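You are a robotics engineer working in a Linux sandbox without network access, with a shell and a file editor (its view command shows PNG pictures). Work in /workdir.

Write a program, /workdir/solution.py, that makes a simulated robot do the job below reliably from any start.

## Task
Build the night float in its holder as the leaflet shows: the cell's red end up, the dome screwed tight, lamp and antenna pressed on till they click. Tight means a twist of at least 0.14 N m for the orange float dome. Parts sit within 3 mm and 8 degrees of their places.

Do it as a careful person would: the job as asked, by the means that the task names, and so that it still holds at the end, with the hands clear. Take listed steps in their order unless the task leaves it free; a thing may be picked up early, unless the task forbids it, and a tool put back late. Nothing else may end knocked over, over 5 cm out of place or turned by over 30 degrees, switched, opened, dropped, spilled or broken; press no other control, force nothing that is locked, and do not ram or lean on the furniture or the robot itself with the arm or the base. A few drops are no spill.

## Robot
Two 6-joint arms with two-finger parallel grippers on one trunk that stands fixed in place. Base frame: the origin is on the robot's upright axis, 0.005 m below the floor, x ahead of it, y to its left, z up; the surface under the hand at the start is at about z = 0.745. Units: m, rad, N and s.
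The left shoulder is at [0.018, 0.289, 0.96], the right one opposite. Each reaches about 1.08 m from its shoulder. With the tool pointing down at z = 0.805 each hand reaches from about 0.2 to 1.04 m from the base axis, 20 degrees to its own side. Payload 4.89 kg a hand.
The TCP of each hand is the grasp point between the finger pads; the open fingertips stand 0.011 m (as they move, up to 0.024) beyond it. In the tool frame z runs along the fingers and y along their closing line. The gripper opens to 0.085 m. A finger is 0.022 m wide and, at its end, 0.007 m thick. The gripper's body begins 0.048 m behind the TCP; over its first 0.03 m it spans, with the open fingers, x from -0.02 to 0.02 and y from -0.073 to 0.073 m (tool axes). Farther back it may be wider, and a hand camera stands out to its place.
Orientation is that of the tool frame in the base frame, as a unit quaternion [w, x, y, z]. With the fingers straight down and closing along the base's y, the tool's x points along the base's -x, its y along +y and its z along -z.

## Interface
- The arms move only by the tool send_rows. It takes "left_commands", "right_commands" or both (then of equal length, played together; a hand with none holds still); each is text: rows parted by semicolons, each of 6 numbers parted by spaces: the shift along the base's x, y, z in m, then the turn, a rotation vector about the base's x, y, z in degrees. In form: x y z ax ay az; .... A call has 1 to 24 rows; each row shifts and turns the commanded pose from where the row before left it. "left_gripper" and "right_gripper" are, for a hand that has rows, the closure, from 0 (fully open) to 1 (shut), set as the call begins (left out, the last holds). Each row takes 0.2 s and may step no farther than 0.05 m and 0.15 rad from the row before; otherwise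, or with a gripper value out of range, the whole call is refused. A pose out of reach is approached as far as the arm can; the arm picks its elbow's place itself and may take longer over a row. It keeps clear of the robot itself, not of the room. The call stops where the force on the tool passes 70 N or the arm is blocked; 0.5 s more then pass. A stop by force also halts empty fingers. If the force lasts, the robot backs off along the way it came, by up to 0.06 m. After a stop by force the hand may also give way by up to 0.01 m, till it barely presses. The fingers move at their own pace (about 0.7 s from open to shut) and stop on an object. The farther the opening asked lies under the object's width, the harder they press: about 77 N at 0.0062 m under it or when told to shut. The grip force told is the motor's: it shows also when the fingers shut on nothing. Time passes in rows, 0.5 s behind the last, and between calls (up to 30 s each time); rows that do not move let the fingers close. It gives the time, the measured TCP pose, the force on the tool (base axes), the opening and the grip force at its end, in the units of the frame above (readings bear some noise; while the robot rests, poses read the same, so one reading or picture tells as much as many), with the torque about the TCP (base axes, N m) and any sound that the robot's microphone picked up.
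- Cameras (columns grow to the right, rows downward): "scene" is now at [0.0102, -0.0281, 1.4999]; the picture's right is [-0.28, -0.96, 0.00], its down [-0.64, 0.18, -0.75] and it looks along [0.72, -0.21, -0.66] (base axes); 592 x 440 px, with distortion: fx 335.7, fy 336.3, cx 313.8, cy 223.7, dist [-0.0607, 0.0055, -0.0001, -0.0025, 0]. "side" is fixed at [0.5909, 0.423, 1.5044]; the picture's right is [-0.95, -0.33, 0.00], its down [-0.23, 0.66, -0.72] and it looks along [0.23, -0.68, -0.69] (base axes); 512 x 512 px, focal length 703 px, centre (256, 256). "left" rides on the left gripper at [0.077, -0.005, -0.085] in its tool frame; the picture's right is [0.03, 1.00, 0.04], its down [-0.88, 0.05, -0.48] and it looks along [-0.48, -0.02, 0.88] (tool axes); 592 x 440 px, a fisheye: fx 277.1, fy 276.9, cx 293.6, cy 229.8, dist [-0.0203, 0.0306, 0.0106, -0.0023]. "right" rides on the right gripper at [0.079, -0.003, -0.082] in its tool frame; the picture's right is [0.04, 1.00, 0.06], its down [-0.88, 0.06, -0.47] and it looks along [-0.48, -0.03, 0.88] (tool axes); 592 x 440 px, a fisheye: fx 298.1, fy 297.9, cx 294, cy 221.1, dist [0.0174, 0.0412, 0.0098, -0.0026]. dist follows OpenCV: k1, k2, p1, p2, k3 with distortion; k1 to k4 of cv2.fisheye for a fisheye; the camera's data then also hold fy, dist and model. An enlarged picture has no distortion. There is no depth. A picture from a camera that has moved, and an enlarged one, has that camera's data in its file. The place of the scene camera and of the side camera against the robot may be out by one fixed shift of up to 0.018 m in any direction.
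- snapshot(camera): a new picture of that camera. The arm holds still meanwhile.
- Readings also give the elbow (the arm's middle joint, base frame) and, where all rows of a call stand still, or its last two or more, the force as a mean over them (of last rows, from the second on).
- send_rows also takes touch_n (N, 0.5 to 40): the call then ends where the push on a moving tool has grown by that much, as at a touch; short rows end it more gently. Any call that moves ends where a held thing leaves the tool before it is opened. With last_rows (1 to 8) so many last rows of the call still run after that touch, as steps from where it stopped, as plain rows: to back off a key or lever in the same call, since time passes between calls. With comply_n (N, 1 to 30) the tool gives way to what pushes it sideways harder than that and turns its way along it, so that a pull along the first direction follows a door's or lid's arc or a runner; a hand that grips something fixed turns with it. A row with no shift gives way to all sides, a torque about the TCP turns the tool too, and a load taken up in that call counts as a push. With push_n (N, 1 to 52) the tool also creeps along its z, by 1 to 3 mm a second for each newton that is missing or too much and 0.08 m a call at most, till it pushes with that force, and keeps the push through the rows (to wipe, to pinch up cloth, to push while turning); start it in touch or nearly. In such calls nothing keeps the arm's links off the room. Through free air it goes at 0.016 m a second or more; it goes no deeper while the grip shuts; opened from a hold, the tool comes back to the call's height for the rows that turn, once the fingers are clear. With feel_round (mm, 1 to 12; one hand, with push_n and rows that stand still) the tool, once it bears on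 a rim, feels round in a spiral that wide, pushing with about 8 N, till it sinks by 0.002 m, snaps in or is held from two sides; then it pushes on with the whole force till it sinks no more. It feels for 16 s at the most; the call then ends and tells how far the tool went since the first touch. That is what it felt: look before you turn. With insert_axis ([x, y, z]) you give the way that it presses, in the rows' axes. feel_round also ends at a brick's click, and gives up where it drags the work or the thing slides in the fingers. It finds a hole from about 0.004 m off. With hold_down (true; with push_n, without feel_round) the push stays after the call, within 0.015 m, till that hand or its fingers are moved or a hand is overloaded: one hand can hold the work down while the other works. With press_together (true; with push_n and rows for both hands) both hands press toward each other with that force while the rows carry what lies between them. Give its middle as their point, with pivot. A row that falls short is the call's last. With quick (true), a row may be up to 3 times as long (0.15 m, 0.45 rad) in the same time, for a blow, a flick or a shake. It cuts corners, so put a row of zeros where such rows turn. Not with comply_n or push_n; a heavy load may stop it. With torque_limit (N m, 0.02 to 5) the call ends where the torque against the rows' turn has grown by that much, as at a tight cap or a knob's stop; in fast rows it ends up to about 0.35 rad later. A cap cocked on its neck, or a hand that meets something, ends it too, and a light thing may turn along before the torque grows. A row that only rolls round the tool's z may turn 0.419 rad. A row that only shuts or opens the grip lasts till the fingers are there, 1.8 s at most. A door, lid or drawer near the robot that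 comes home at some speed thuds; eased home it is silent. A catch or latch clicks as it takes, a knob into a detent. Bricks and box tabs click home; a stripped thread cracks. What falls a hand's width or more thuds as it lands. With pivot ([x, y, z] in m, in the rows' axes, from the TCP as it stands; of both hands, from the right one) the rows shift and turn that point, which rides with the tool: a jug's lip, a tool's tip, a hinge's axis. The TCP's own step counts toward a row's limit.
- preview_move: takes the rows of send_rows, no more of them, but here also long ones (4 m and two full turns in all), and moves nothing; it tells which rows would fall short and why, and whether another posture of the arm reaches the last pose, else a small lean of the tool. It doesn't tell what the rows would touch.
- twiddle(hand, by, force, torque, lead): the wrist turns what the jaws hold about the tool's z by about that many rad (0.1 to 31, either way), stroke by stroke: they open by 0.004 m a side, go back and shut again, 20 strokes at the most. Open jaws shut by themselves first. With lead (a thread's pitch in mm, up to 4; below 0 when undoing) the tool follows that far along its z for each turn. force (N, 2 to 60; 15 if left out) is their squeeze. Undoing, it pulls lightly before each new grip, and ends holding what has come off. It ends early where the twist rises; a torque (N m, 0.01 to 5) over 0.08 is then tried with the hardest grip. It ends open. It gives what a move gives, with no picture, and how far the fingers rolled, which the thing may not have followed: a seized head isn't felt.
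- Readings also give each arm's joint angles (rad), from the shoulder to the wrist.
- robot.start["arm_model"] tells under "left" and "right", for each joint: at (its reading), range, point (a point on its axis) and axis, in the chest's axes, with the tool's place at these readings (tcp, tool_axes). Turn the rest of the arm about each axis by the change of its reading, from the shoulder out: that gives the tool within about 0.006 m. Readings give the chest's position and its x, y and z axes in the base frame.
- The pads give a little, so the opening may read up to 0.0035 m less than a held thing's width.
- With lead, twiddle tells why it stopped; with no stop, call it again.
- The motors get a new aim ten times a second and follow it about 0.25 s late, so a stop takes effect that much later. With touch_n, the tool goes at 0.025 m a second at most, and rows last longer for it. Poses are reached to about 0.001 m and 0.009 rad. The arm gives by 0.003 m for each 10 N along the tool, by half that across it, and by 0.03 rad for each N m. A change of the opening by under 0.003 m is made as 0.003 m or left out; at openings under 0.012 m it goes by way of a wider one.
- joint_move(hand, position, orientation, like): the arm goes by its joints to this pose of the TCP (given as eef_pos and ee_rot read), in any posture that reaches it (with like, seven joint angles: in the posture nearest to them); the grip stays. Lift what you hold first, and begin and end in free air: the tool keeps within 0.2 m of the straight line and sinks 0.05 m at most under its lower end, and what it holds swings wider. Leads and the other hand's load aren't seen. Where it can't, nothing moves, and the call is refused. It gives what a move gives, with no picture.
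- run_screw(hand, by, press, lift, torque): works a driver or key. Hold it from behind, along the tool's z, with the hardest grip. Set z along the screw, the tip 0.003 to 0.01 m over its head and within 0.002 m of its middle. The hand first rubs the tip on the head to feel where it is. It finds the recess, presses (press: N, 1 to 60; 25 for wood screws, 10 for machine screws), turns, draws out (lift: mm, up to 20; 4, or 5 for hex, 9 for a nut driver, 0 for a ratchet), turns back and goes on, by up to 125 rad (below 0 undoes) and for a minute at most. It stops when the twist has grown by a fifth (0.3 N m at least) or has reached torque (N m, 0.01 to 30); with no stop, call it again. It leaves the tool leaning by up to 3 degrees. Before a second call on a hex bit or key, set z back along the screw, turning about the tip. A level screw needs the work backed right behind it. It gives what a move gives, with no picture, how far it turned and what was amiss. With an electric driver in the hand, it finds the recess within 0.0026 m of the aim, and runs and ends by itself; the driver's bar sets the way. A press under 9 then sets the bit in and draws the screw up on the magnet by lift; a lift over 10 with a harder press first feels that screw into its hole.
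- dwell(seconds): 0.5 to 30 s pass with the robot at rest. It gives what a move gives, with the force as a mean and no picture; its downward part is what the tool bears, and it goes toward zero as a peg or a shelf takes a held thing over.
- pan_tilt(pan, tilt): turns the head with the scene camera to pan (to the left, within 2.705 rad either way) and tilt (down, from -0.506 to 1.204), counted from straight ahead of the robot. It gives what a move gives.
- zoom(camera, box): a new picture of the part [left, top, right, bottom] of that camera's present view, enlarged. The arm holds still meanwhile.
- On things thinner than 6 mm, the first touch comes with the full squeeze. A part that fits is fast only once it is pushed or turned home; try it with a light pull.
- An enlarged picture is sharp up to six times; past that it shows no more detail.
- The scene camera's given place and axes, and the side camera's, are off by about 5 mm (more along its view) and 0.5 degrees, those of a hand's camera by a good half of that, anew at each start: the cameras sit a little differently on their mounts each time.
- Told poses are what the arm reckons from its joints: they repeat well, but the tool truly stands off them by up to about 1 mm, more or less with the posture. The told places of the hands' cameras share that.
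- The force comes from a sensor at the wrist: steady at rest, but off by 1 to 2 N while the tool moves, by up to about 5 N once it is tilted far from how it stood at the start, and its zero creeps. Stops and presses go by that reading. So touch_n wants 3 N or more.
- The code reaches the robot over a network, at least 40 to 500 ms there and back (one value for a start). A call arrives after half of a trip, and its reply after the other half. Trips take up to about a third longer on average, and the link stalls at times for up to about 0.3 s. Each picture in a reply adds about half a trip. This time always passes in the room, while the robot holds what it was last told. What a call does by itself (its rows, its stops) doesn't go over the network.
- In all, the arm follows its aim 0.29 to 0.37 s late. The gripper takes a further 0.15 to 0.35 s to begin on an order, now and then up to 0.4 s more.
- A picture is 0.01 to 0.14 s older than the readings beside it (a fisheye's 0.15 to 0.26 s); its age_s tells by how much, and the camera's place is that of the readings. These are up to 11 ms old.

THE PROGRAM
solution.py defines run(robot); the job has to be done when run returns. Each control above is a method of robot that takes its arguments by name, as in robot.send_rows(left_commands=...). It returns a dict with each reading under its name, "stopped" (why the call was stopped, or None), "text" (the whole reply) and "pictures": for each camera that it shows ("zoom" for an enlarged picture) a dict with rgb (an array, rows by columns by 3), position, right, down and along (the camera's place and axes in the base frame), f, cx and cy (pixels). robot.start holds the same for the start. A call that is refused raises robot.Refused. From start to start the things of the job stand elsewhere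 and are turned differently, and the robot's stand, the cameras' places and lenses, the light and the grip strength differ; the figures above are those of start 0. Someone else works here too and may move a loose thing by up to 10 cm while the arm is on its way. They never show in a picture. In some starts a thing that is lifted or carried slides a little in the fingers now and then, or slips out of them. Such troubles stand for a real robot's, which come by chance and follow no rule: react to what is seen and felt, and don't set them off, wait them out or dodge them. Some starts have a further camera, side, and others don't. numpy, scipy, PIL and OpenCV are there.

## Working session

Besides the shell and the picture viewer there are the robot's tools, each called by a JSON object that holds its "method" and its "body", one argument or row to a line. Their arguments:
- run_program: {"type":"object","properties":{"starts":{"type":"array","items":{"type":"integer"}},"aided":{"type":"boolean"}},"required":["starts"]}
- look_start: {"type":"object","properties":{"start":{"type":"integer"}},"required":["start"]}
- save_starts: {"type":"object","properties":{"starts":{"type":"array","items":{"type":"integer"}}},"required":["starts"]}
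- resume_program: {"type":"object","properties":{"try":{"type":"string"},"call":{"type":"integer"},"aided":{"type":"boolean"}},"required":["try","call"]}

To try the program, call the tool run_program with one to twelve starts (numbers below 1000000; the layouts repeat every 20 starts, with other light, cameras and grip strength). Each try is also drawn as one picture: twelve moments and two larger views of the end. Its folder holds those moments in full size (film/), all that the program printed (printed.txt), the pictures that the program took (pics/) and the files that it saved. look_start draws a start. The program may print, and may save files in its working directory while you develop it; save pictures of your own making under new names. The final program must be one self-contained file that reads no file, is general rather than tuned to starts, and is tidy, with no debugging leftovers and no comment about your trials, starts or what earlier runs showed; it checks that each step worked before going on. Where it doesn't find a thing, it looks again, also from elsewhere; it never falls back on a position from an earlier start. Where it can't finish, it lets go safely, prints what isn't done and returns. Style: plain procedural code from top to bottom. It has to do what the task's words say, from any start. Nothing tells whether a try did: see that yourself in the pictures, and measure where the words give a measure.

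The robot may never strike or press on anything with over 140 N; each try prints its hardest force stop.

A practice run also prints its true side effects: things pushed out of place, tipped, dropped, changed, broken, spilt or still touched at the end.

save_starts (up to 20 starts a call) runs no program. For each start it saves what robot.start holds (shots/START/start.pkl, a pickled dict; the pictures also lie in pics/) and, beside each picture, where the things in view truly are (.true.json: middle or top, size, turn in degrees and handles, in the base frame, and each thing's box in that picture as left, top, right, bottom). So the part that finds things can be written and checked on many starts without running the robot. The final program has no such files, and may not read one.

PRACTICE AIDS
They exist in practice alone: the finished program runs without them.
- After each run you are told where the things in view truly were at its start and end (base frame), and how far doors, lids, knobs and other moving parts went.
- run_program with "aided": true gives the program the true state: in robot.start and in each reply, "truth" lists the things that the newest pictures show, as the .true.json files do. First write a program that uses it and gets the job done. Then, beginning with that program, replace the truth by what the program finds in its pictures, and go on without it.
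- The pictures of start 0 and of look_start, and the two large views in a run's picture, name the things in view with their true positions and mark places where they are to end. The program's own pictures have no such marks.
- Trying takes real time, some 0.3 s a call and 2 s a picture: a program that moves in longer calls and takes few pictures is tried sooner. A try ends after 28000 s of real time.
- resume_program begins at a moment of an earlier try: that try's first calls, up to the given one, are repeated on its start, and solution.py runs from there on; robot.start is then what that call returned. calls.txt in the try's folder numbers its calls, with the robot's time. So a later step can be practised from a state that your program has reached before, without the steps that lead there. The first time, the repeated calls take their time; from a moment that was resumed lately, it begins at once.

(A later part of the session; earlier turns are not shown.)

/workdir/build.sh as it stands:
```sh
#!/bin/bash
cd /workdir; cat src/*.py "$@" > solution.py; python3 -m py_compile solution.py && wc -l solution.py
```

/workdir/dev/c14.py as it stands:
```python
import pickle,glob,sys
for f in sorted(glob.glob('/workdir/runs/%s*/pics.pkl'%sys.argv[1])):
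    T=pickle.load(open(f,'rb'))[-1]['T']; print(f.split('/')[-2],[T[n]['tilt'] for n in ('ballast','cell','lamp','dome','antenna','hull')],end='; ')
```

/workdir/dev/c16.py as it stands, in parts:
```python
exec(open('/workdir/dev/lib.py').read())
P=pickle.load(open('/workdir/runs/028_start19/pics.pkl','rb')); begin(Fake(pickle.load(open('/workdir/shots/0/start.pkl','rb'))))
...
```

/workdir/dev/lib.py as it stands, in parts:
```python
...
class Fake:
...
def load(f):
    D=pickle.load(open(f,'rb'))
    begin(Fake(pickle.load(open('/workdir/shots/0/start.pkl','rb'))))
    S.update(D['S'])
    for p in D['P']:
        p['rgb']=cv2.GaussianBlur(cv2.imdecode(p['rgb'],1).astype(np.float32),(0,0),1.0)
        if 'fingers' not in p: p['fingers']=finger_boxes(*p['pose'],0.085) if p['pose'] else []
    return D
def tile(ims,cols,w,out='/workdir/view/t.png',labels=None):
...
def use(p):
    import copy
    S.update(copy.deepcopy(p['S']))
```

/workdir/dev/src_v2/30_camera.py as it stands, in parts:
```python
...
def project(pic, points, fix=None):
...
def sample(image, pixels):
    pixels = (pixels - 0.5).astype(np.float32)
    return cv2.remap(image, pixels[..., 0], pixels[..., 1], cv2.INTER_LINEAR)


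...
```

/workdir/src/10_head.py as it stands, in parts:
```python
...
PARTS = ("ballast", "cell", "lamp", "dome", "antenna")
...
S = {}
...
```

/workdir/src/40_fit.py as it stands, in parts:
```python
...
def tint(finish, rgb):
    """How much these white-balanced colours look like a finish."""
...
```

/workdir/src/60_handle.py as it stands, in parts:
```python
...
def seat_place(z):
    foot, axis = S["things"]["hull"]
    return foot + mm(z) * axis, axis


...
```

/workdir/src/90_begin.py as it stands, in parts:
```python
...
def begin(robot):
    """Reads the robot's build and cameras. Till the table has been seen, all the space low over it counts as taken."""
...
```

{"method": "resume_program", "body": {
  "try": "028_start19",
  "call": 76,
  "aided": true
}}

```text
start 19: the program ran to its end; ended at 249 s after 57 calls; force stops 0; side effects: none; picture: runs/029_start19/film.png
truly, at the start (base frame, m): brass ballast middle [0.873, 0.027, 0.765], turned 161.0 degrees; blue cell middle [0.767, 0.202, 0.758], turned 160.0 degrees; green lamp insert middle [0.836, -0.27, 0.756], turned -174.0 degrees; orange float dome middle [0.881, -0.121, 0.783], turned -66.0 degrees; lime antenna middle [0.754, -0.194, 0.786], turned -43.0 degrees
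truly, at the end (base frame, m): brass ballast middle [0.785, -0.035, 0.812], turned 162.0 degrees; blue cell middle [0.767, 0.202, 0.758], turned 160.0 degrees; green lamp insert middle [0.836, -0.27, 0.756], turned -174.0 degrees; orange float dome middle [0.881, -0.121, 0.783], turned -66.0 degrees; lime antenna middle [0.754, -0.194, 0.786], turned -43.0 degrees; black float hull middle [0.785, -0.035, 0.801], turned -85.0 degrees; night float kit board middle [0.786, -0.035, 0.764], turned -85.0 degrees; night float leaflet middle [1.026, 0.106, 0.872], turned -92.0 degrees
```

```bash
cd /workdir; cut -c1-150 runs/029_start19/log.txt | grep -v plan_grasp | head -30
```

```text
83 141   recognise dome [0.92, 0.93] mid [ 880.3 -121.3  782.7] tilt 0.0 | err [-0.7 -0.3 -0.3] true tilt 0 0.2s
83 141  locate dome right -> True 0.4s
87 148   recognise ballast [0.6, 0.61] mid [908.2 -67.3 752.7] tilt 9.6 | err [-0.8 -0.3  0.7] true tilt 0 1.0s
89 152   recognise ballast [0.48, 0.46, 0.57] mid [910.4 -67.1 751.9] tilt 29.1 | err [ 1.4 -0.1 -0.1] true tilt 0 1.7s
91 158   recognise ballast [0.55, 0.53, 0.79] mid [908.6 -67.5 752. ] tilt 0.0 | err [-0.4 -0.5  0. ] true tilt 0 1.7s
94 166   recognise ballast [0.55, 0.76, 0.64] mid [908.7 -67.5 752. ] tilt 0.0 | err [-0.3 -0.5  0. ] true tilt 0 1.7s
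94 166  locate ballast right -> True 6.4s
103 196   ! send_rows the force on the tool changed by as much as was as [] [ 715.7 -111.   787.1] [-1.6, 0.3, 1.7] 0.0 0.0132
105 199  dislodge right ballast -> True 0.3s
108 202  search ballast -> True 0.2s
112 210   recognise ballast [0.91, 0.64] mid [ 711.9 -111.3  765.2] tilt 0.0 | err [-0.1 -0.3  0.2] true tilt 0 1.3s
115 218   recognise ballast [0.92, 0.65, 0.85] mid [ 712.  -111.3  765.2] tilt 0.0 | err [-0.  -0.3  0.2] true tilt 0 2.0s
115 218  locate ballast right -> True 3.5s
117 222   fit pick ballast [0.74] moved [-0. -0.  0.] 0.0 deg mid [ 712.  -111.4  765.2] tilt 0.0 | err [-0.  -0.4  0.2] true tilt 0
120 230  pick right ballast -> True 0.1s
123 234   fit check_grip ballast [0.96] moved [-0.  -0.3  0.2] 0.1 deg mid [785.4 -35.4 858.4] tilt 0.4 | err [ 0.4 -0.4  0.4] true tilt 0
123 234   fit check_hull hull [0.88] moved [-0.3 -0.5  0. ] 0.0 deg mid [785.3 -35.4 801.7] tilt 0.1 | err [-0.7 -0.4  0.7] true tilt 0
125 238   depth right -> 85.65 0.0s
125 238  offer right ballast -> True 0.2s
131 247   fit inspect hull [0.89, 0.89] moved [-0.  -0.3  0.1] 0.1 deg mid [785.3 -35.5 801.7] tilt 0.1 | err [ 0.3 -0.5  0.7] true tilt 0
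133 249   in_bore right ballast -> True 0.0s
133 249  on_seat right ballast -> 0 0.5s
133 249 install ballast -> None 17.3s
```

```bash
cd /workdir; cat > dev/c17.py <<'E'
exec(open('/workdir/dev/lib.py').read())
res={}; ims=[]; lab=[]
begin(Fake(pickle.load(open('/workdir/shots/0/start.pkl','rb'))))
for f in [g for a in sys.argv[1:] for g in sorted(glob.glob('/workdir/runs/%s*/pics.pkl'%a))]:
    for p in pickle.load(open(f,'rb')):
        if p['why']!='in_bore': continue
        use(p); p['rgb']=np.ascontiguousarray(cv2.imdecode(p['rgb'],1)[:,:,::-1]).astype(np.float32)
        pts=np.array([seat_place(z)[0] for z in np.linspace(62,72,12)]); s=tint('brass',sample(p['rgb'],project(p,pts)[None])*S['gains'][p['camera']]).mean()
        T=p['T']; inn=[n for n in PARTS[:2] if np.linalg.norm(np.subtract(T[n]['centre'],T['hull']['centre'])[:2])<0.003]
        res.setdefault(tuple(inn),[]).append(round(float(s),2))
        if inn==['ballast']: ims.append((s,cv2.resize(p['rgb'],(200,200),interpolation=cv2.INTER_AREA),'%s %.2f'%(f.split('/')[-2],s)))
for k,v in res.items(): print(k,sorted(v))
ims.sort(key=lambda t:t[0]); tile([i[1] for i in ims[:6]],6,200,labels=[i[2] for i in ims[:6]])
E
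rm -f view/t.png; python3 dev/c17.py 021 023 027 028
```

```text
() [0.0, 0.0, 0.0, 0.0, 0.0, 0.0, 0.0, 0.0, 0.0, 0.0, 0.0, 0.0, 0.0, 0.0, 0.0, 0.0, 0.0, 0.0, 0.0, 0.0, 0.0, 0.0, 0.0, 0.0, 0.0]
('ballast',) [1.0, 1.0, 1.0, 1.0, 1.0, 1.0, 1.0, 1.0, 1.0, 1.0, 1.0, 1.0, 1.0, 1.0, 1.0, 1.0, 1.0, 1.0, 1.0, 1.0, 1.0, 1.0, 1.0, 1.0, 1.0, 1.0, 1.0, 1.0, 1.0, 1.0, 1.0, 1.0, 1.0, 1.0, 1.0, 1.0, 1.0, 1.0, 1.0, 1.0, 1.0, 1.0, 1.0, 1.0, 1.0, 1.0, 1.0, 1.0, 1.0, 1.0, 1.0, 1.0, 1.0, 1.0, 1.0, 1.0, 1.0, 1.0, 1.0, 1.0, 1.0, 1.0, 1.0, 1.0, 1.0, 1.0]
('ballast', 'cell') [0.0, 0.0, 0.0, 0.0, 0.0, 0.0, 0.0, 0.0, 0.0, 0.0, 0.0, 0.0, 0.0, 0.0, 0.0, 0.0, 0.0, 0.0, 0.0, 0.0, 0.0, 0.0, 0.0, 0.0, 0.0, 0.0, 0.0, 0.0, 0.0, 0.0, 0.0, 0.0, 0.0, 0.0, 0.0, 0.0, 0.0, 0.0, 0.0, 0.0, 0.0]
```

View /workdir/view/t.png

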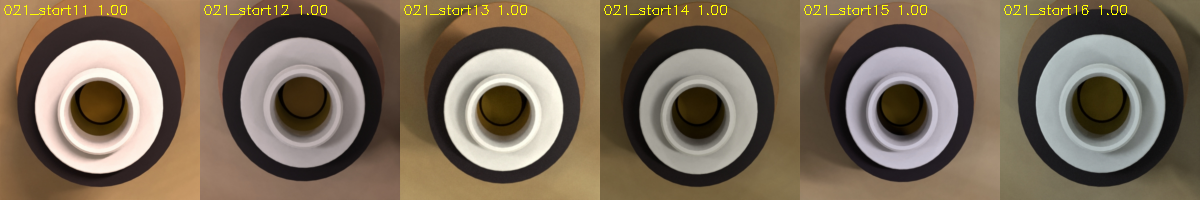

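```bash
cd /workdir; ./build.sh; python3 -m pyflakes solution.py 2>&1 | head; python3 -m pycodestyle --max-line-length=120 solution.py 2>&1 | head; awk 'length>120 {print NR": "$0}' solution.py; python3 - <<'E'
import ast,re
s=open('/workdir/solution.py').read(); t=ast.parse(s)
names=[n.name for n in t.body if isinstance(n,ast.FunctionDef)]+[n.targets[0].id for n in t.body if isinstance(n,ast.Assign)]
used={n.id for n in ast.walk(t) if isinstance(n,ast.Name) and isinstance(n.ctx,ast.Load)}
print('unused',[n for n in names if n not in used])
for f in [n for n in t.body if isinstance(n,ast.FunctionDef)]:
    st={n.id for n in ast.walk(f) if isinstance(n,ast.Name) and isinstance(n.ctx,ast.Store)}|{a.arg for a in f.args.args}
    ld={n.id for n in ast.walk(f) if isinstance(n,ast.Name) and isinstance(n.ctx,ast.Load)}
    if st-ld-{'_'}: print(f.name,st-ld-{'_'})
print(re.findall(r'\n\n\n\n+.*|[^\n]\n\n?def .*',s)); print([w for w in ('truth','open(','pickle','imwrite') if w in s]); print(repr(s[-60:]))
E
sed -n '/^# -* picking up/,/^def in_hand/p' solution.py
```

```text
1470 solution.py
python3.13: No module named pyflakes
python3.13: No module named pycodestyle
unused ['run']
['t\n\ndef call(control, **arguments):', 's\n\ndef picture(camera, data):', 's\n\ndef tint(finish, rgb):', 's\n\ndef balance(camera, whites):', 'n\n\ndef girth(name):', 'g\n\ndef set_hull(place):', 'b\n\ndef begin(robot):']
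[]
'e fitted: %s." % (reason, ", ".join(loose()) or "nothing"))\n'
# ---------------------------------------------------------------- picking up and putting down

def girth(name):
    return 2 * mm(WAISTS[name][0])


def grip_of(name, held):
    """For a part's place in the tool frame: how much of its wall the pads hold, and their height over its foot (mm)."""
    tip = fingertip(girth(name))
    wall = held[0] + np.outer(mm(np.arange(*WAISTS[name][1:3], 0.25)), held[1])
    covered = (np.abs(wall[:, 0]) < 0.01) & (np.abs(wall[:, 2] - tip + 0.0185) < 0.018)
    corners = np.array([(x, 0, tip - z) for x in (-0.011, 0.011) for z in (0, 0.037)])
    return covered.sum() / 4, ((corners - held[0]) @ held[1]).min() / mm(1)


def grips(name, leans, rises, firm=True):
    """Ways to hold a part, as its place in the tool frame, each with a cost, the best first.

    The fingers lean from the part's axis by one of the leans (degrees) and end one of the rises (mm) above its foot.
    """
    found = []
    for lean, rise, aside in product(np.radians(leans), rises, 0.001 * np.arange(-9, 10)):
        axis = np.array([np.sin(lean), 0, -np.cos(lean)])
        foot = fingertip(girth(name)) * UP - (mm(rise) + 0.011 * abs(axis[0])) * axis + aside * frame(axis)[:, 0]
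        held, deep = (grip_of(name, (foot + out * UP, axis))[0] for out in (0, 0.002))
        if deep and (not firm or (held >= WAISTS[name][3] and abs(aside * axis[2]) < 0.0055)):
            cost = abs(lean) + (lean != 0) + 150 * abs(aside + 0.009 * axis[0]) - 0.1 * min(held, 10)
            found.append((cost, (foot, axis)))
    return sorted(found, key=lambda grip: grip[0])


def poses_for(held, place, tilt=0.0):
    """The tool's poses, all round the axis of a place, that put a held part there, tilted about the closing line."""
    round_about = turn(np.radians(np.arange(0, 360, 10))[:, None] * UP)
    R = frame(place[1]) @ round_about @ turn([0, tilt, 0]) @ frame(held[1]).T
    return place[0] - R @ held[0], R


def way_up(R):
    """The steepest way in which the fingers slide off a part."""
    return unit(UP - R[..., 1] * R[..., 2:, 1])


def best_pose(hand, p, R, widths, skip, lift=0.06):
    """Of these poses the one that is best to come down to, as a cost and the pose. None if none will do."""
    cost = 0.1 * np.abs(roll_of(hand, p, R) - roll_of(hand, *pose(hand)))
    cost[np.abs(R[:, 2, 1]) > 0.6] = np.inf
    for up, width in [(0, w) for w in widths] + [(lift * t, widths[-1]) for t in (0.25, 0.6, 1)]:
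        q = p + up * way_up(R)
        cost[slack(hand, q, R) < 0.002] = np.inf
        i = np.flatnonzero(np.isfinite(cost))
        if not len(i):
            return None
        ground, things = room(hand, q[i], R[i], width, skip)
        cost[i] += np.where((ground < 0.0008) | (things < 0.0015), np.inf, 25 * np.clip(0.012 - things, 0, 1))
    i = cost.argmin()
    return (cost[i], p[i], R[i]) if np.isfinite(cost[i]) else None


def seat_place(z):
    foot, axis = S["things"]["hull"]
    return foot + mm(z) * axis, axis


def delivery(hand, name, held):
    """The best pose to put a held part on the hull."""
    length, rise = grip_of(name, held)
    if length < WAISTS[name][3] - 2 or rise < min(RISES[name]) - 2.5:
        return None
    p, R = poses_for(held, seat_place(RIM[name] + 1))
    return best_pose(hand, p, R, (girth(name), girth(name) + 0.012), (name,), 0.04)


def resting_tilts(name):
    """The tilts at which a part may be put down, in groups, the best first. A squat part rights itself if it leans."""
    return [(0,), (20, -20, 35, -35) if radius(name) > height(name) / 3 else (), (90, -90), (70, -70)]


def resting(hand, name, held, tilts):
    """Yields costs and poses that put a held part on the board at one of these tilts, first with its top to the arm."""
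    widths = girth(name), girth(name) + 0.014
    for tilt, point in product(np.radians(tilts), free_spots(hand)[:6]):
        drop = 0.0005 - lowest(name, np.array([np.sin(tilt), 0, np.cos(tilt)]))
        p, R = poses_for(held, (point + drop * UP, UP), tilt)
        for some in np.split(np.argsort(R @ held[1] @ (point - S["arms"][hand]["base"])), 4 if tilt else 1):
            best = best_pose(hand, p[some], R[some], widths, (name,))
            if best:
                yield best


def plan_grasp(hand, name, choices, goal):
    """The best of these grips that can be taken and with which the goal can be reached: pose and opening, or None."""
    best = None
    for cost, held in choices:
        if best and best[0] < cost:
            break
        for spare, penalty in ((0.016, 0), (0.008, 0.5)):
            found = best_pose(hand, *poses_for(held, S["things"][name]), (girth(name), girth(name) + spare), (name,))
            if found and (not best or cost + penalty + found[0] < best[0]) and goal(held):
                best = cost + penalty + found[0], found[1], found[2], girth(name) + spare
    return best and best[1:]


def holds(hand, name):
    return abs(opening(hand) - girth(name) + 0.0005) < 0.003


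def squeeze(hand, name):
    set_jaws(hand, girth(name) - 0.007)


def pick(hand, name, p, R, width):
    """Checks from above that the part is still there, and takes it. Returns whether it is in the hand.

    A part that has been found again just where this check missed it is merely hidden from here.
    """
    place, lift = S["things"][name], 0.06 * way_up(R)
    if not travel(hand, p + lift, R, width):
        return False
    pic = zoom(hand, middle(name, place), 0.06)
    notice([pic], [n for n in loose() if n != name])
    seen, shown = fit(name, place, [pic], (2, 1.5, 1), (0.001, 0.001, 0.0002), 0.0001)
    p = p + seen[0] - place[0]
    hidden = np.linalg.norm(place[0] - S.pop("missed", 0)) < 0.003
    if (shown[0] < 0.25 and not hidden) or room(hand, p[None], R[None], width, (name,))[1][0] < 0:
        S["missed"] = place[0]
        S["measured"].pop(name, None)
        notice([zoom(hand, middle(name, place), 0.15)], [name])
        return False
    blocked = glide(hand, p, R, step=0.005, touch_n=5)
    if blocked and np.linalg.norm(pose(hand)[0] - p) > 0.0025:
        S["measured"].clear()
        glide(hand, p + lift, R)
        return False
    squeeze(hand, name)
    held = in_hand(hand, seen)
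    if not holds(hand, name):
        set_jaws(hand, width)
    shift(hand, lift, step=0.015)
    if not holds(hand, name):
        S["measured"].pop(name, None)
        return False
    forget(name)
    S["held"][hand] = name, held
    return True


def in_hand(hand, place):
```

{"method": "run_program", "body": {
  "starts": [120,121,122,123,124,125,126,127,128,129,130,131]
}}

```text
start 120: the program ran to its end; ended at 578 s after 255 calls; force stops 0; side effects: none; picture: runs/030_start120/film.png
truly, at the start (base frame, m): brass ballast middle [0.815, 0.02, 0.766], turned -100.0 degrees; blue cell middle [0.828, -0.145, 0.773], turned 79.0 degrees; green lamp insert middle [0.702, -0.41, 0.755], turned -46.0 degrees; orange float dome middle [0.827, -0.199, 0.785], turned 51.0 degrees; lime antenna middle [0.731, -0.327, 0.788], turned -153.0 degrees; black float hull middle [0.77, -0.141, 0.806], turned -95.0 degrees
truly, at the end (base frame, m): brass ballast middle [0.769, -0.141, 0.818], turned -98.0 degrees; blue cell middle [0.769, -0.14, 0.838], turned 71.0 degrees; green lamp insert middle [0.77, -0.141, 0.857], turned -30.0 degrees; orange float dome middle [0.77, -0.141, 0.865], turned -32.0 degrees; lime antenna middle [0.77, -0.141, 0.91], turned -129.0 degrees; line spool middle [0.463, -0.811, 0.754], turned -66.0 degrees; orange carton middle [0.603, -0.79, 0.758], turned 34.0 degrees
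The night float is built.

start 121: the program ran to its end; ended at 478 s after 230 calls; force stops 0; side effects: none; picture: runs/030_start121/film.png
truly, at the start (base frame, m): brass ballast middle [0.811, -0.103, 0.756], turned -54.0 degrees; blue cell middle [0.866, -0.081, 0.744], turned -35.0 degrees; green lamp insert middle [0.77, -0.353, 0.759], turned 27.0 degrees; orange float dome middle [0.721, -0.405, 0.76], turned 159.0 degrees; lime antenna middle [0.666, -0.34, 0.776], turned 30.0 degrees; black float hull middle [0.722, -0.154, 0.792], turned -91.0 degrees
truly, at the end (base frame, m): brass ballast middle [0.723, -0.152, 0.803], turned -44.0 degrees; blue cell middle [0.723, -0.153, 0.821], turned -48.0 degrees; green lamp insert middle [0.723, -0.153, 0.838], turned 45.0 degrees; orange float dome middle [0.723, -0.153, 0.845], turned 109.0 degrees; lime antenna middle [0.723, -0.153, 0.886], turned 50.0 degrees; line spool middle [0.504, -0.844, 0.746], turned -57.0 degrees
The night float is built.

start 122: the program ran to its end; ended at 620 s after 285 calls; force stops 0; side effects: none; picture: runs/030_start122/film.png
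truly, at the start (base frame, m): brass ballast middle [0.806, 0.179, 0.753], turned 150.0 degrees; blue cell middle [0.78, 0.207, 0.759], turned -95.0 degrees; green lamp insert middle [0.752, -0.192, 0.756], turned -136.0 degrees; orange float dome middle [0.866, -0.107, 0.772], turned 22.0 degrees; lime antenna middle [0.717, -0.197, 0.775], turned 91.0 degrees; black float hull middle [0.749, 0.014, 0.792], turned -85.0 degrees; night float kit board middle [0.749, 0.014, 0.751], turned -85.0 degrees
truly, at the end (base frame, m): brass ballast middle [0.75, 0.013, 0.804], turned 129.0 degrees; blue cell middle [0.749, 0.014, 0.823], turned -117.0 degrees; green lamp insert middle [0.75, 0.014, 0.842], turned -117.0 degrees; orange float dome middle [0.75, 0.014, 0.85], turned 96.0 degrees; lime antenna middle [0.75, 0.014, 0.895], turned 111.0 degrees; line spool middle [0.559, -0.733, 0.741], turned -74.0 degrees; orange carton middle [0.701, -0.715, 0.742], turned 9.0 degrees; card box left front ear middle [0.545, -0.806, 0.733], turned to 0.0 degrees (shut 90.0, open 0.0); card box left side middle [0.624, -0.799, 0.733], turned to 0.0 degrees (shut 90.0, open 0.0)
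truly, parts that move: card box left front ear turns from 90 (shut) to 0 (open) degrees: 0 at the start, 0 to 0 on the way, 0 at the end; card box left side turns from 90 (shut) to 0 (open) degrees: 0 at the start, 0 to 0 on the way, 0 at the end
The night float is built.

start 123: the program ran to its end; ended at 608 s after 278 calls; force stops 0; side effects: none; picture: runs/030_start123/film.png
truly, at the start (base frame, m): brass ballast middle [0.757, 0.006, 0.763], turned -144.0 degrees; blue cell middle [0.788, 0.048, 0.769], turned -64.0 degrees; green lamp insert middle [0.737, -0.186, 0.766], turned 166.0 degrees; orange float dome middle [0.683, -0.28, 0.781], turned 42.0 degrees; lime antenna middle [0.751, -0.23, 0.784], turned 77.0 degrees; black float hull middle [0.72, -0.067, 0.801], turned -73.0 degrees
truly, at the end (base frame, m): brass ballast middle [0.719, -0.067, 0.812], turned -150.0 degrees; blue cell middle [0.72, -0.067, 0.83], turned -76.0 degrees; green lamp insert middle [0.72, -0.068, 0.848], turned 174.0 degrees; orange float dome middle [0.72, -0.068, 0.855], turned 43.0 degrees; lime antenna middle [0.72, -0.068, 0.897], turned 88.0 degrees; line spool middle [0.459, -0.724, 0.752], turned -88.0 degrees; orange carton middle [0.655, -0.763, 0.753], turned -32.0 degrees; card box left front ear middle [0.429, -0.853, 0.745], turned to 0.0 degrees (shut 90.0, open 0.0); card box left side middle [0.509, -0.855, 0.745], turned to 0.0 degrees (shut 90.0, open 0.0)
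truly, parts that move: card box left front ear turns from 90 (shut) to 0 (open) degrees: 0 at the start, 0 to 0 on the way, 0 at the end; card box left side turns from 90 (shut) to 0 (open) degrees: 0 at the start, 0 to 0 on the way, 0 at the end
The night float is built.

start 124: the program ran to its end; ended at 587 s after 264 calls; force stops 0; side effects: none; picture: runs/030_start124/film.png
truly, at the start (base frame, m): brass ballast middle [0.682, 0.225, 0.767], turned 111.0 degrees; blue cell middle [0.645, 0.084, 0.773], turned 5.0 degrees; green lamp insert middle [0.605, -0.14, 0.77], turned 91.0 degrees; orange float dome middle [0.675, -0.149, 0.784], turned 179.0 degrees; lime antenna middle [0.559, -0.107, 0.787], turned 174.0 degrees; black float hull middle [0.635, 0.034, 0.803], turned -106.0 degrees; night float kit board middle [0.635, 0.034, 0.765], turned -106.0 degrees
truly, at the end (base frame, m): brass ballast middle [0.635, 0.035, 0.814], turned 84.0 degrees; blue cell middle [0.635, 0.035, 0.832], turned 0.0 degrees; green lamp insert middle [0.635, 0.035, 0.849], turned 100.0 degrees; orange float dome middle [0.635, 0.035, 0.857], turned -146.0 degrees; lime antenna middle [0.635, 0.035, 0.898], turned -175.0 degrees; line spool middle [0.371, -0.62, 0.757], turned -29.0 degrees; orange carton middle [0.441, -0.72, 0.758], turned -1.0 degrees; card box left back ear middle [0.451, -0.766, 0.749], turned to 0.0 degrees (shut 90.0, open 0.0); card box left side middle [0.373, -0.76, 0.749], turned to 0.0 degrees (shut 90.0, open 0.0); card box left lid wing middle [0.526, -0.782, 0.749], turned to 0.0 degrees (shut 90.0, open 0.0); card box left front ear middle [0.294, -0.754, 0.749], turned to 0.0 degrees (shut 90.0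, open 0.0)
truly, parts that move: card box left back ear turns from 90 (shut) to 0 (open) degrees: 0 at the start, 0 to 0 on the way, 0 at the end; card box left side turns from 90 (shut) to 0 (open) degrees: 0 at the start, 0 to 0 on the way, 0 at the end; card box left lid wing turns from 90 (shut) to 0 (open) degrees: 0 at the start, 0 to 0 on the way, 0 at the end; card box left front ear turns from 90 (shut) to 0 (open) degrees: 0 at the start, 0 to 0 on the way, 0 at the end
The night float is built.

start 125: the program ran to its end; ended at 644 s after 304 calls; force stops 0; side effects: none; picture: runs/030_start125/film.png
truly, at the start (base frame, m): brass ballast middle [0.641, 0.101, 0.759], turned -163.0 degrees; blue cell middle [0.597, 0.018, 0.766], turned 31.0 degrees; green lamp insert middle [0.691, -0.064, 0.763], turned 127.0 degrees; orange float dome middle [0.725, -0.126, 0.777], turned 135.0 degrees; lime antenna middle [0.638, -0.188, 0.78], turned -112.0 degrees; black float hull middle [0.67, -0.004, 0.797], turned -86.0 degrees
truly, at the end (base frame, m): brass ballast middle [0.671, -0.004, 0.808], turned -161.0 degrees; blue cell middle [0.671, -0.004, 0.827], turned 34.0 degrees; green lamp insert middle [0.67, -0.004, 0.844], turned 135.0 degrees; orange float dome middle [0.67, -0.004, 0.852], turned -47.0 degrees; lime antenna middle [0.67, -0.004, 0.895], turned -102.0 degrees; line spool middle [0.463, -0.732, 0.748], turned -83.0 degrees; orange carton middle [0.647, -0.669, 0.749], turned -28.0 degrees; card box left side middle [0.529, -0.813, 0.741], turned to 0.0 degrees (shut 90.0, open 0.0); card box left front ear middle [0.45, -0.819, 0.741], turned to 0.0 degrees (shut 90.0, open 0.0); card box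 left back ear middle [0.606, -0.809, 0.741], turned to 0.0 degrees (shut 90.0, open 0.0)
truly, parts that move: card box left side turns from 90 (shut) to 0 (open) degrees: 0 at the start, 0 to 0 on the way, 0 at the end; card box left front ear turns from 90 (shut) to 0 (open) degrees: 0 at the start, 0 to 0 on the way, 0 at the end; card box left back ear turns from 90 (shut) to 0 (open) degrees: 0 at the start, 0 to 0 on the way, 0 at the end
The night float is built.

start 126: the program ran to its end; ended at 535 s after 256 calls; force stops 0; side effects: none; picture: runs/030_start126/film.png
truly, at the start (base frame, m): brass ballast middle [0.765, 0.103, 0.764], turned 117.0 degrees; blue cell middle [0.848, -0.025, 0.771], turned 166.0 degrees; green lamp insert middle [0.807, -0.226, 0.768], turned -13.0 degrees; orange float dome middle [0.717, -0.098, 0.783], turned -128.0 degrees; lime antenna middle [0.716, -0.203, 0.787], turned 96.0 degrees; black float hull middle [0.73, 0.002, 0.805], turned -86.0 degrees; night float kit board middle [0.73, 0.002, 0.762], turned -86.0 degrees
truly, at the end (base frame, m): brass ballast middle [0.729, 0.001, 0.817], turned 118.0 degrees; blue cell middle [0.73, 0.001, 0.837], turned 163.0 degrees; green lamp insert middle [0.73, 0.001, 0.855], turned 5.0 degrees; orange float dome middle [0.73, 0.001, 0.864], turned 129.0 degrees; lime antenna middle [0.73, 0.001, 0.91], turned 116.0 degrees; line spool middle [0.576, -0.681, 0.752], turned -88.0 degrees; orange carton middle [0.673, -0.661, 0.753], turned -21.0 degrees; card box left front ear middle [0.522, -0.816, 0.744], turned to 0.0 degrees (shut 90.0, open 0.0); card box left side middle [0.601, -0.81, 0.744], turned to 0.0 degrees (shut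 90.0, open 0.0)
truly, parts that move: card box left front ear turns from 90 (shut) to 0 (open) degrees: 0 at the start, 0 to 0 on the way, 0 at the end; card box left side turns from 90 (shut) to 0 (open) degrees: 0 at the start, 0 to 0 on the way, 0 at the end
The night float is built.

start 127: the program ran to its end; ended at 557 s after 270 calls; force stops 0; side effects: none; picture: runs/030_start127/film.png
truly, at the start (base frame, m): brass ballast middle [0.793, 0.12, 0.752], turned 11.0 degrees; blue cell middle [0.752, 0.043, 0.759], turned -122.0 degrees; green lamp insert middle [0.799, -0.308, 0.755], turned -176.0 degrees; orange float dome middle [0.721, -0.188, 0.771], turned 12.0 degrees; lime antenna middle [0.719, -0.294, 0.774], turned -84.0 degrees; black float hull middle [0.75, -0.092, 0.791], turned -91.0 degrees; night float kit board middle [0.75, -0.092, 0.75], turned -91.0 degrees
truly, at the end (base frame, m): brass ballast middle [0.749, -0.092, 0.803], turned -1.0 degrees; blue cell middle [0.75, -0.093, 0.823], turned -142.0 degrees; green lamp insert middle [0.749, -0.093, 0.841], turned -157.0 degrees; orange float dome middle [0.749, -0.093, 0.849], turned -101.0 degrees; lime antenna middle [0.749, -0.093, 0.894], turned -63.0 degrees; line spool middle [0.488, -0.774, 0.74], turned -83.0 degrees; orange carton middle [0.625, -0.739, 0.741], turned 18.0 degrees
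The night float is built.

start 128: the program ran to its end; ended at 532 s after 240 calls; force stops 0; side effects: none; picture: runs/030_start128/film.png
truly, at the start (base frame, m): brass ballast middle [0.827, -0.068, 0.751], turned 135.0 degrees; blue cell middle [0.775, -0.037, 0.757], turned 108.0 degrees; green lamp insert middle [0.803, -0.219, 0.754], turned 82.0 degrees; orange float dome middle [0.794, -0.323, 0.761], turned -175.0 degrees; lime antenna middle [0.713, -0.241, 0.771], turned -37.0 degrees; black float hull middle [0.732, -0.084, 0.787], turned -91.0 degrees; night float kit board middle [0.732, -0.084, 0.749], turned -91.0 degrees
truly, at the end (base frame, m): brass ballast middle [0.732, -0.084, 0.798], turned 131.0 degrees; blue cell middle [0.732, -0.084, 0.816], turned 115.0 degrees; green lamp insert middle [0.732, -0.084, 0.833], turned 90.0 degrees; orange float dome middle [0.732, -0.084, 0.84], turned 153.0 degrees; lime antenna middle [0.732, -0.084, 0.881], turned -27.0 degrees; line spool middle [0.496, -0.773, 0.741], turned -29.0 degrees
The night float is built.

start 129: the program ran to its end; ended at 681 s after 317 calls; force stops 0; side effects: none; picture: runs/030_start129/film.png
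truly, at the start (base frame, m): brass ballast middle [0.693, 0.141, 0.753], turned 21.0 degrees; blue cell middle [0.744, 0.115, 0.76], turned 160.0 degrees; green lamp insert middle [0.766, -0.007, 0.757], turned -153.0 degrees; orange float dome middle [0.806, -0.157, 0.772], turned -158.0 degrees; lime antenna middle [0.633, -0.152, 0.775], turned -105.0 degrees; black float hull middle [0.7, 0.03, 0.791], turned -92.0 degrees; night float kit board middle [0.7, 0.03, 0.752], turned -92.0 degrees
truly, at the end (base frame, m): brass ballast middle [0.7, 0.029, 0.803], turned 20.0 degrees; blue cell middle [0.699, 0.03, 0.822], turned 142.0 degrees; green lamp insert middle [0.7, 0.03, 0.839], turned -153.0 degrees; orange float dome middle [0.7, 0.03, 0.847], turned -59.0 degrees; lime antenna middle [0.7, 0.03, 0.89], turned -95.0 degrees; line spool middle [0.427, -0.657, 0.742], turned -87.0 degrees; orange carton middle [0.574, -0.701, 0.743], turned -50.0 degrees; card box left side middle [0.485, -0.763, 0.735], turned to 0.0 degrees (shut 90.0, open 0.0); card box left front ear middle [0.405, -0.761, 0.735], turned to 0.0 degrees (shut 90.0, open 0.0); card box left back ear middle [0.562, -0.766, 0.735], turned to 0.0 degrees (shut 90.0, open 0.0); card box left lid wing middle [0.638, -0.778, 0.735], turned to 0.0 degrees (shut 90.0, open 0.0)
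truly, parts that move: card box left side turns from 90 (shut) to 0 (open) degrees: 0 at the start, 0 to 0 on the way, 0 at the end; card box left front ear turns from 90 (shut) to 0 (open) degrees: 0 at the start, 0 to 0 on the way, 0 at the end; card box left back ear turns from 90 (shut) to 0 (open) degrees: 0 at the start, 0 to 0 on the way, 0 at the end; card box left lid wing turns from 90 (shut) to 0 (open) degrees: 0 at the start, 0 to 0 on the way, 0 at the end
The night float is built.

start 130: the program ran to its end; ended at 590 s after 257 calls; force stops 0; side effects: none; picture: runs/030_start130/film.png
truly, at the start (base frame, m): brass ballast middle [0.722, 0.047, 0.756], turned -31.0 degrees; blue cell middle [0.746, 0.168, 0.763], turned -56.0 degrees; green lamp insert middle [0.744, -0.168, 0.76], turned -98.0 degrees; orange float dome middle [0.698, -0.137, 0.775], turned 122.0 degrees; lime antenna middle [0.634, -0.165, 0.778], turned -107.0 degrees; black float hull middle [0.673, 0.007, 0.795], turned -95.0 degrees; orange carton middle [0.551, -0.635, 0.749], turned -31.0 degrees; night float kit board middle [0.673, 0.007, 0.755], turned -95.0 degrees
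truly, at the end (base frame, m): brass ballast middle [0.672, 0.007, 0.807], turned -31.0 degrees; blue cell middle [0.672, 0.007, 0.826], turned -79.0 degrees; green lamp insert middle [0.673, 0.007, 0.845], turned -88.0 degrees; orange float dome middle [0.673, 0.007, 0.853], turned 48.0 degrees; lime antenna middle [0.673, 0.007, 0.897], turned -97.0 degrees; orange carton middle [0.551, -0.635, 0.749], turned -31.0 degrees; line spool middle [0.341, -0.65, 0.745], turned -92.0 degrees; card box left back ear middle [0.488, -0.779, 0.737], turned to 0.0 degrees (shut 90.0, open 0.0); card box left side middle [0.411, -0.772, 0.737], turned to 0.0 degrees (shut 90.0, open 0.0); card box left front ear middle [0.332, -0.765, 0.737], turned to 0.0 degrees (shut 90.0, open 0.0); card box left lid wing middle [0.564, -0.795, 0.737], turned to 0.0 degrees (shut 90.0, open 0.0)
truly, parts that move: card box left back ear turns from 90 (shut) to 0 (open) degrees: 0 at the start, 0 to 0 on the way, 0 at the end; card box left side turns from 90 (shut) to 0 (open) degrees: 0 at the start, 0 to 0 on the way, 0 at the end; card box left front ear turns from 90 (shut) to 0 (open) degrees: 0 at the start, 0 to 0 on the way, 0 at the end; card box left lid wing turns from 90 (shut) to 0 (open) degrees: 0 at the start, 0 to 0 on the way, 0 at the end
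The night float is built.

start 131: the program ran to its end; ended at 587 s after 263 calls; force stops 0; side effects: none; picture: runs/030_start131/film.png
truly, at the start (base frame, m): brass ballast middle [0.631, 0.23, 0.76], turned 114.0 degrees; blue cell middle [0.673, 0.137, 0.767], turned -90.0 degrees; green lamp insert middle [0.636, -0.162, 0.763], turned -88.0 degrees; orange float dome middle [0.593, -0.032, 0.779], turned 171.0 degrees; lime antenna middle [0.627, -0.141, 0.782], turned -129.0 degrees; black float hull middle [0.657, 0.049, 0.799], turned -91.0 degrees; night float kit board middle [0.657, 0.049, 0.758], turned -91.0 degrees
truly, at the end (base frame, m): brass ballast middle [0.657, 0.049, 0.811], turned 89.0 degrees; blue cell middle [0.657, 0.049, 0.831], turned -105.0 degrees; green lamp insert middle [0.656, 0.049, 0.849], turned -68.0 degrees; orange float dome middle [0.656, 0.049, 0.857], turned 2.0 degrees; lime antenna middle [0.656, 0.049, 0.902], turned -120.0 degrees; line spool middle [0.4, -0.622, 0.748], turned -132.0 degrees; orange carton middle [0.533, -0.698, 0.749], turned -35.0 degrees; card box left side middle [0.447, -0.745, 0.741], turned to 0.0 degrees (shut 90.0, open 0.0); card box left back ear middle [0.524, -0.748, 0.741], turned to 0.0 degrees (shut 90.0, open 0.0); card box left front ear middle [0.368, -0.744, 0.741], turned to 0.0 degrees (shut 90.0, open 0.0); card box left lid wing middle [0.6, -0.759, 0.741], turned to 0.0 degrees (shut 90.0, open 0.0); card box middle [0.444, -0.856, 0.741], turned -91.0 degrees; card box back wall middle [0.523, -0.858, 0.741], turned to -0.0 degrees (shut 90.0, open 0.0)
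truly, parts that move: card box left side turns from 90 (shut) to 0 (open) degrees: 0 at the start, 0 to 0 on the way, 0 at the end; card box left back ear turns from 90 (shut) to 0 (open) degrees: 0 at the start, 0 to 0 on the way, 0 at the end; card box left front ear turns from 90 (shut) to 0 (open) degrees: 0 at the start, 0 to 0 on the way, 0 at the end; card box left lid wing turns from 90 (shut) to 0 (open) degrees: 0 at the start, 0 to 0 on the way, 0 at the end; card box back wall turns from 90 (shut) to 0 (open) degrees: -0 at the start, -0 to -0 on the way, -0 at the end
The night float is built.
```

```bash
cd /workdir && ls && ls runs | tail -15 && wc -l solution.py && cat runs/030_start125/printed.txt && ls runs/030_start125
```

```text
__pycache__
build.sh
dev
pics
runs
shots
solution.py
src
start0
view
028_start7
028_start8
029_start19
030_start120
030_start121
030_start122
030_start123
030_start124
030_start125
030_start126
030_start127
030_start128
030_start129
030_start130
030_start131
1470 solution.py
The night float is built.
calls.txt
film
film.png
pics
printed.txt
solution.py
```

View /workdir/runs/030_start125/film.png

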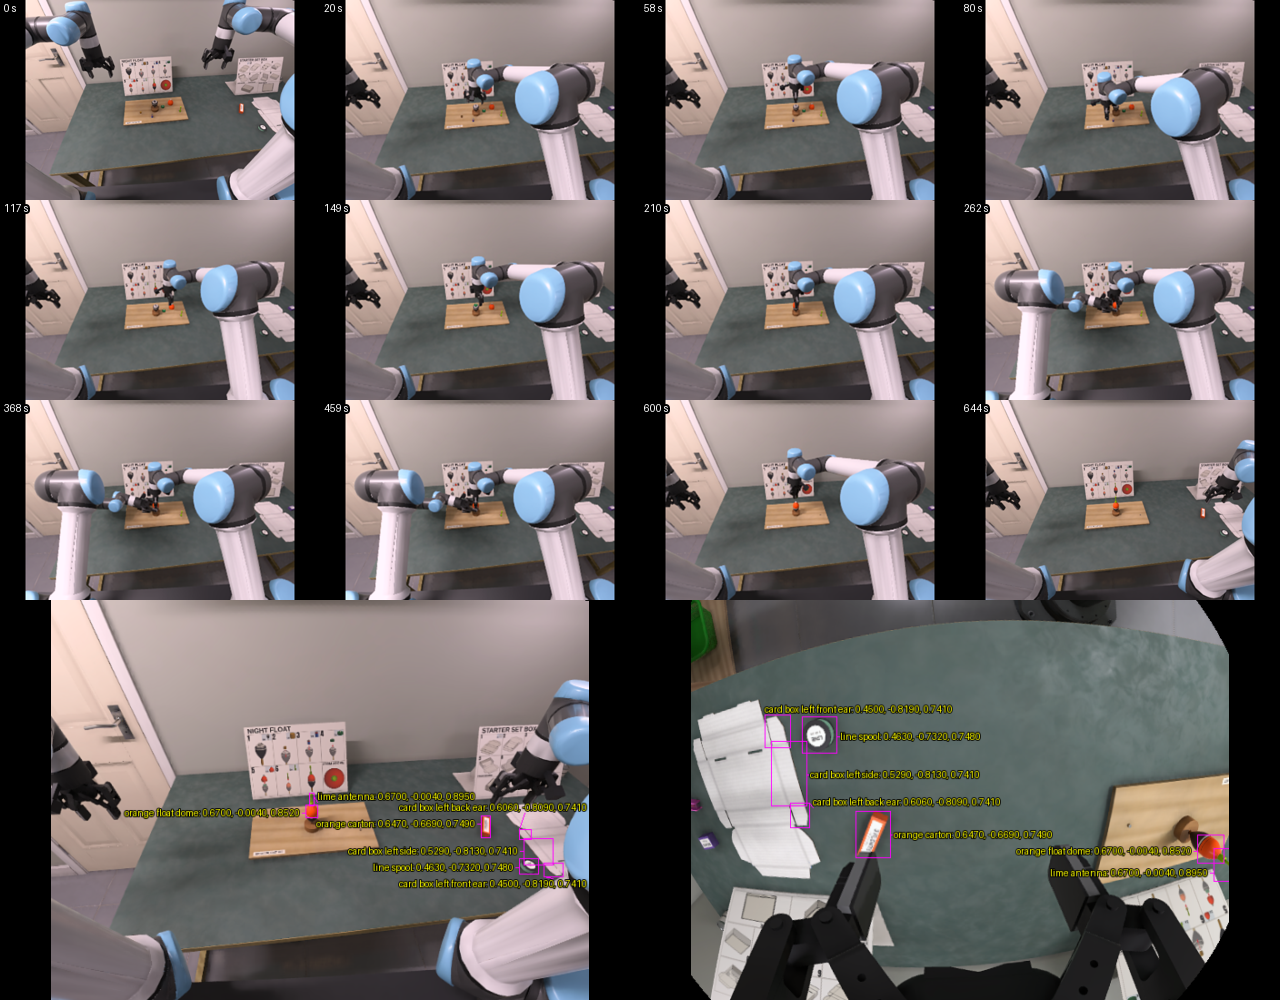

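```bash
cd /workdir && for d in runs/030_*; do echo $d $(wc -l < $d/calls.txt) $(tail -1 $d/calls.txt | cut -c1-60); done; head -30 runs/030_start125/calls.txt | cut -c1-220; cat dev/odd.sh; cmp solution.py runs/030_start125/solution.py && echo same
```

```text
runs/030_start120 255 255 577.4 s send_rows
runs/030_start121 230 230 478.0 s send_rows
runs/030_start122 285 285 619.6 s send_rows
runs/030_start123 278 278 607.8 s send_rows
runs/030_start124 264 264 587.4 s send_rows
runs/030_start125 304 304 643.6 s send_rows
runs/030_start126 256 256 535.2 s send_rows
runs/030_start127 270 270 557.2 s send_rows
runs/030_start128 240 240 532.0 s send_rows
runs/030_start129 317 317 681.4 s send_rows
runs/030_start130 257 257 589.6 s send_rows
runs/030_start131 263 263 586.9 s send_rows
1 2.9 s send_rows
2 5.2 s send_rows
3 6.3 s pan_tilt
4 6.3 s snapshot
5 6.4 s zoom
6 10.3 s send_rows
7 10.4 s zoom
8 14.3 s send_rows
9 14.3 s zoom
10 20.1 s send_rows
11 21.6 s send_rows
12 21.6 s zoom
13 25.4 s send_rows
14 25.4 s zoom
15 30.6 s send_rows
16 30.6 s zoom
17 30.7 s zoom
18 34.4 s send_rows
19 38.3 s send_rows
20 39.9 s send_rows
21 42.2 s send_rows
22 42.2 s zoom
23 46.0 s send_rows
24 46.1 s zoom
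25 48.0 s send_rows
26 48.1 s zoom
27 51.7 s send_rows
28 53.6 s send_rows
29 55.3 s send_rows
30 57.7 s send_rows
#!/bin/bash
# prints what was out of the ordinary in each try
for d in "$@"; do echo "== $d"; grep -E -- "-> False|check_(grip|hull) ->|left the tool|on_seat.*None|put_down|search|thud|pop|crack|blocked|look.*None|70 N|Traceback" $d/log.txt | grep -v "check_grip.*-> False" | cut -c1-170; done
same
```

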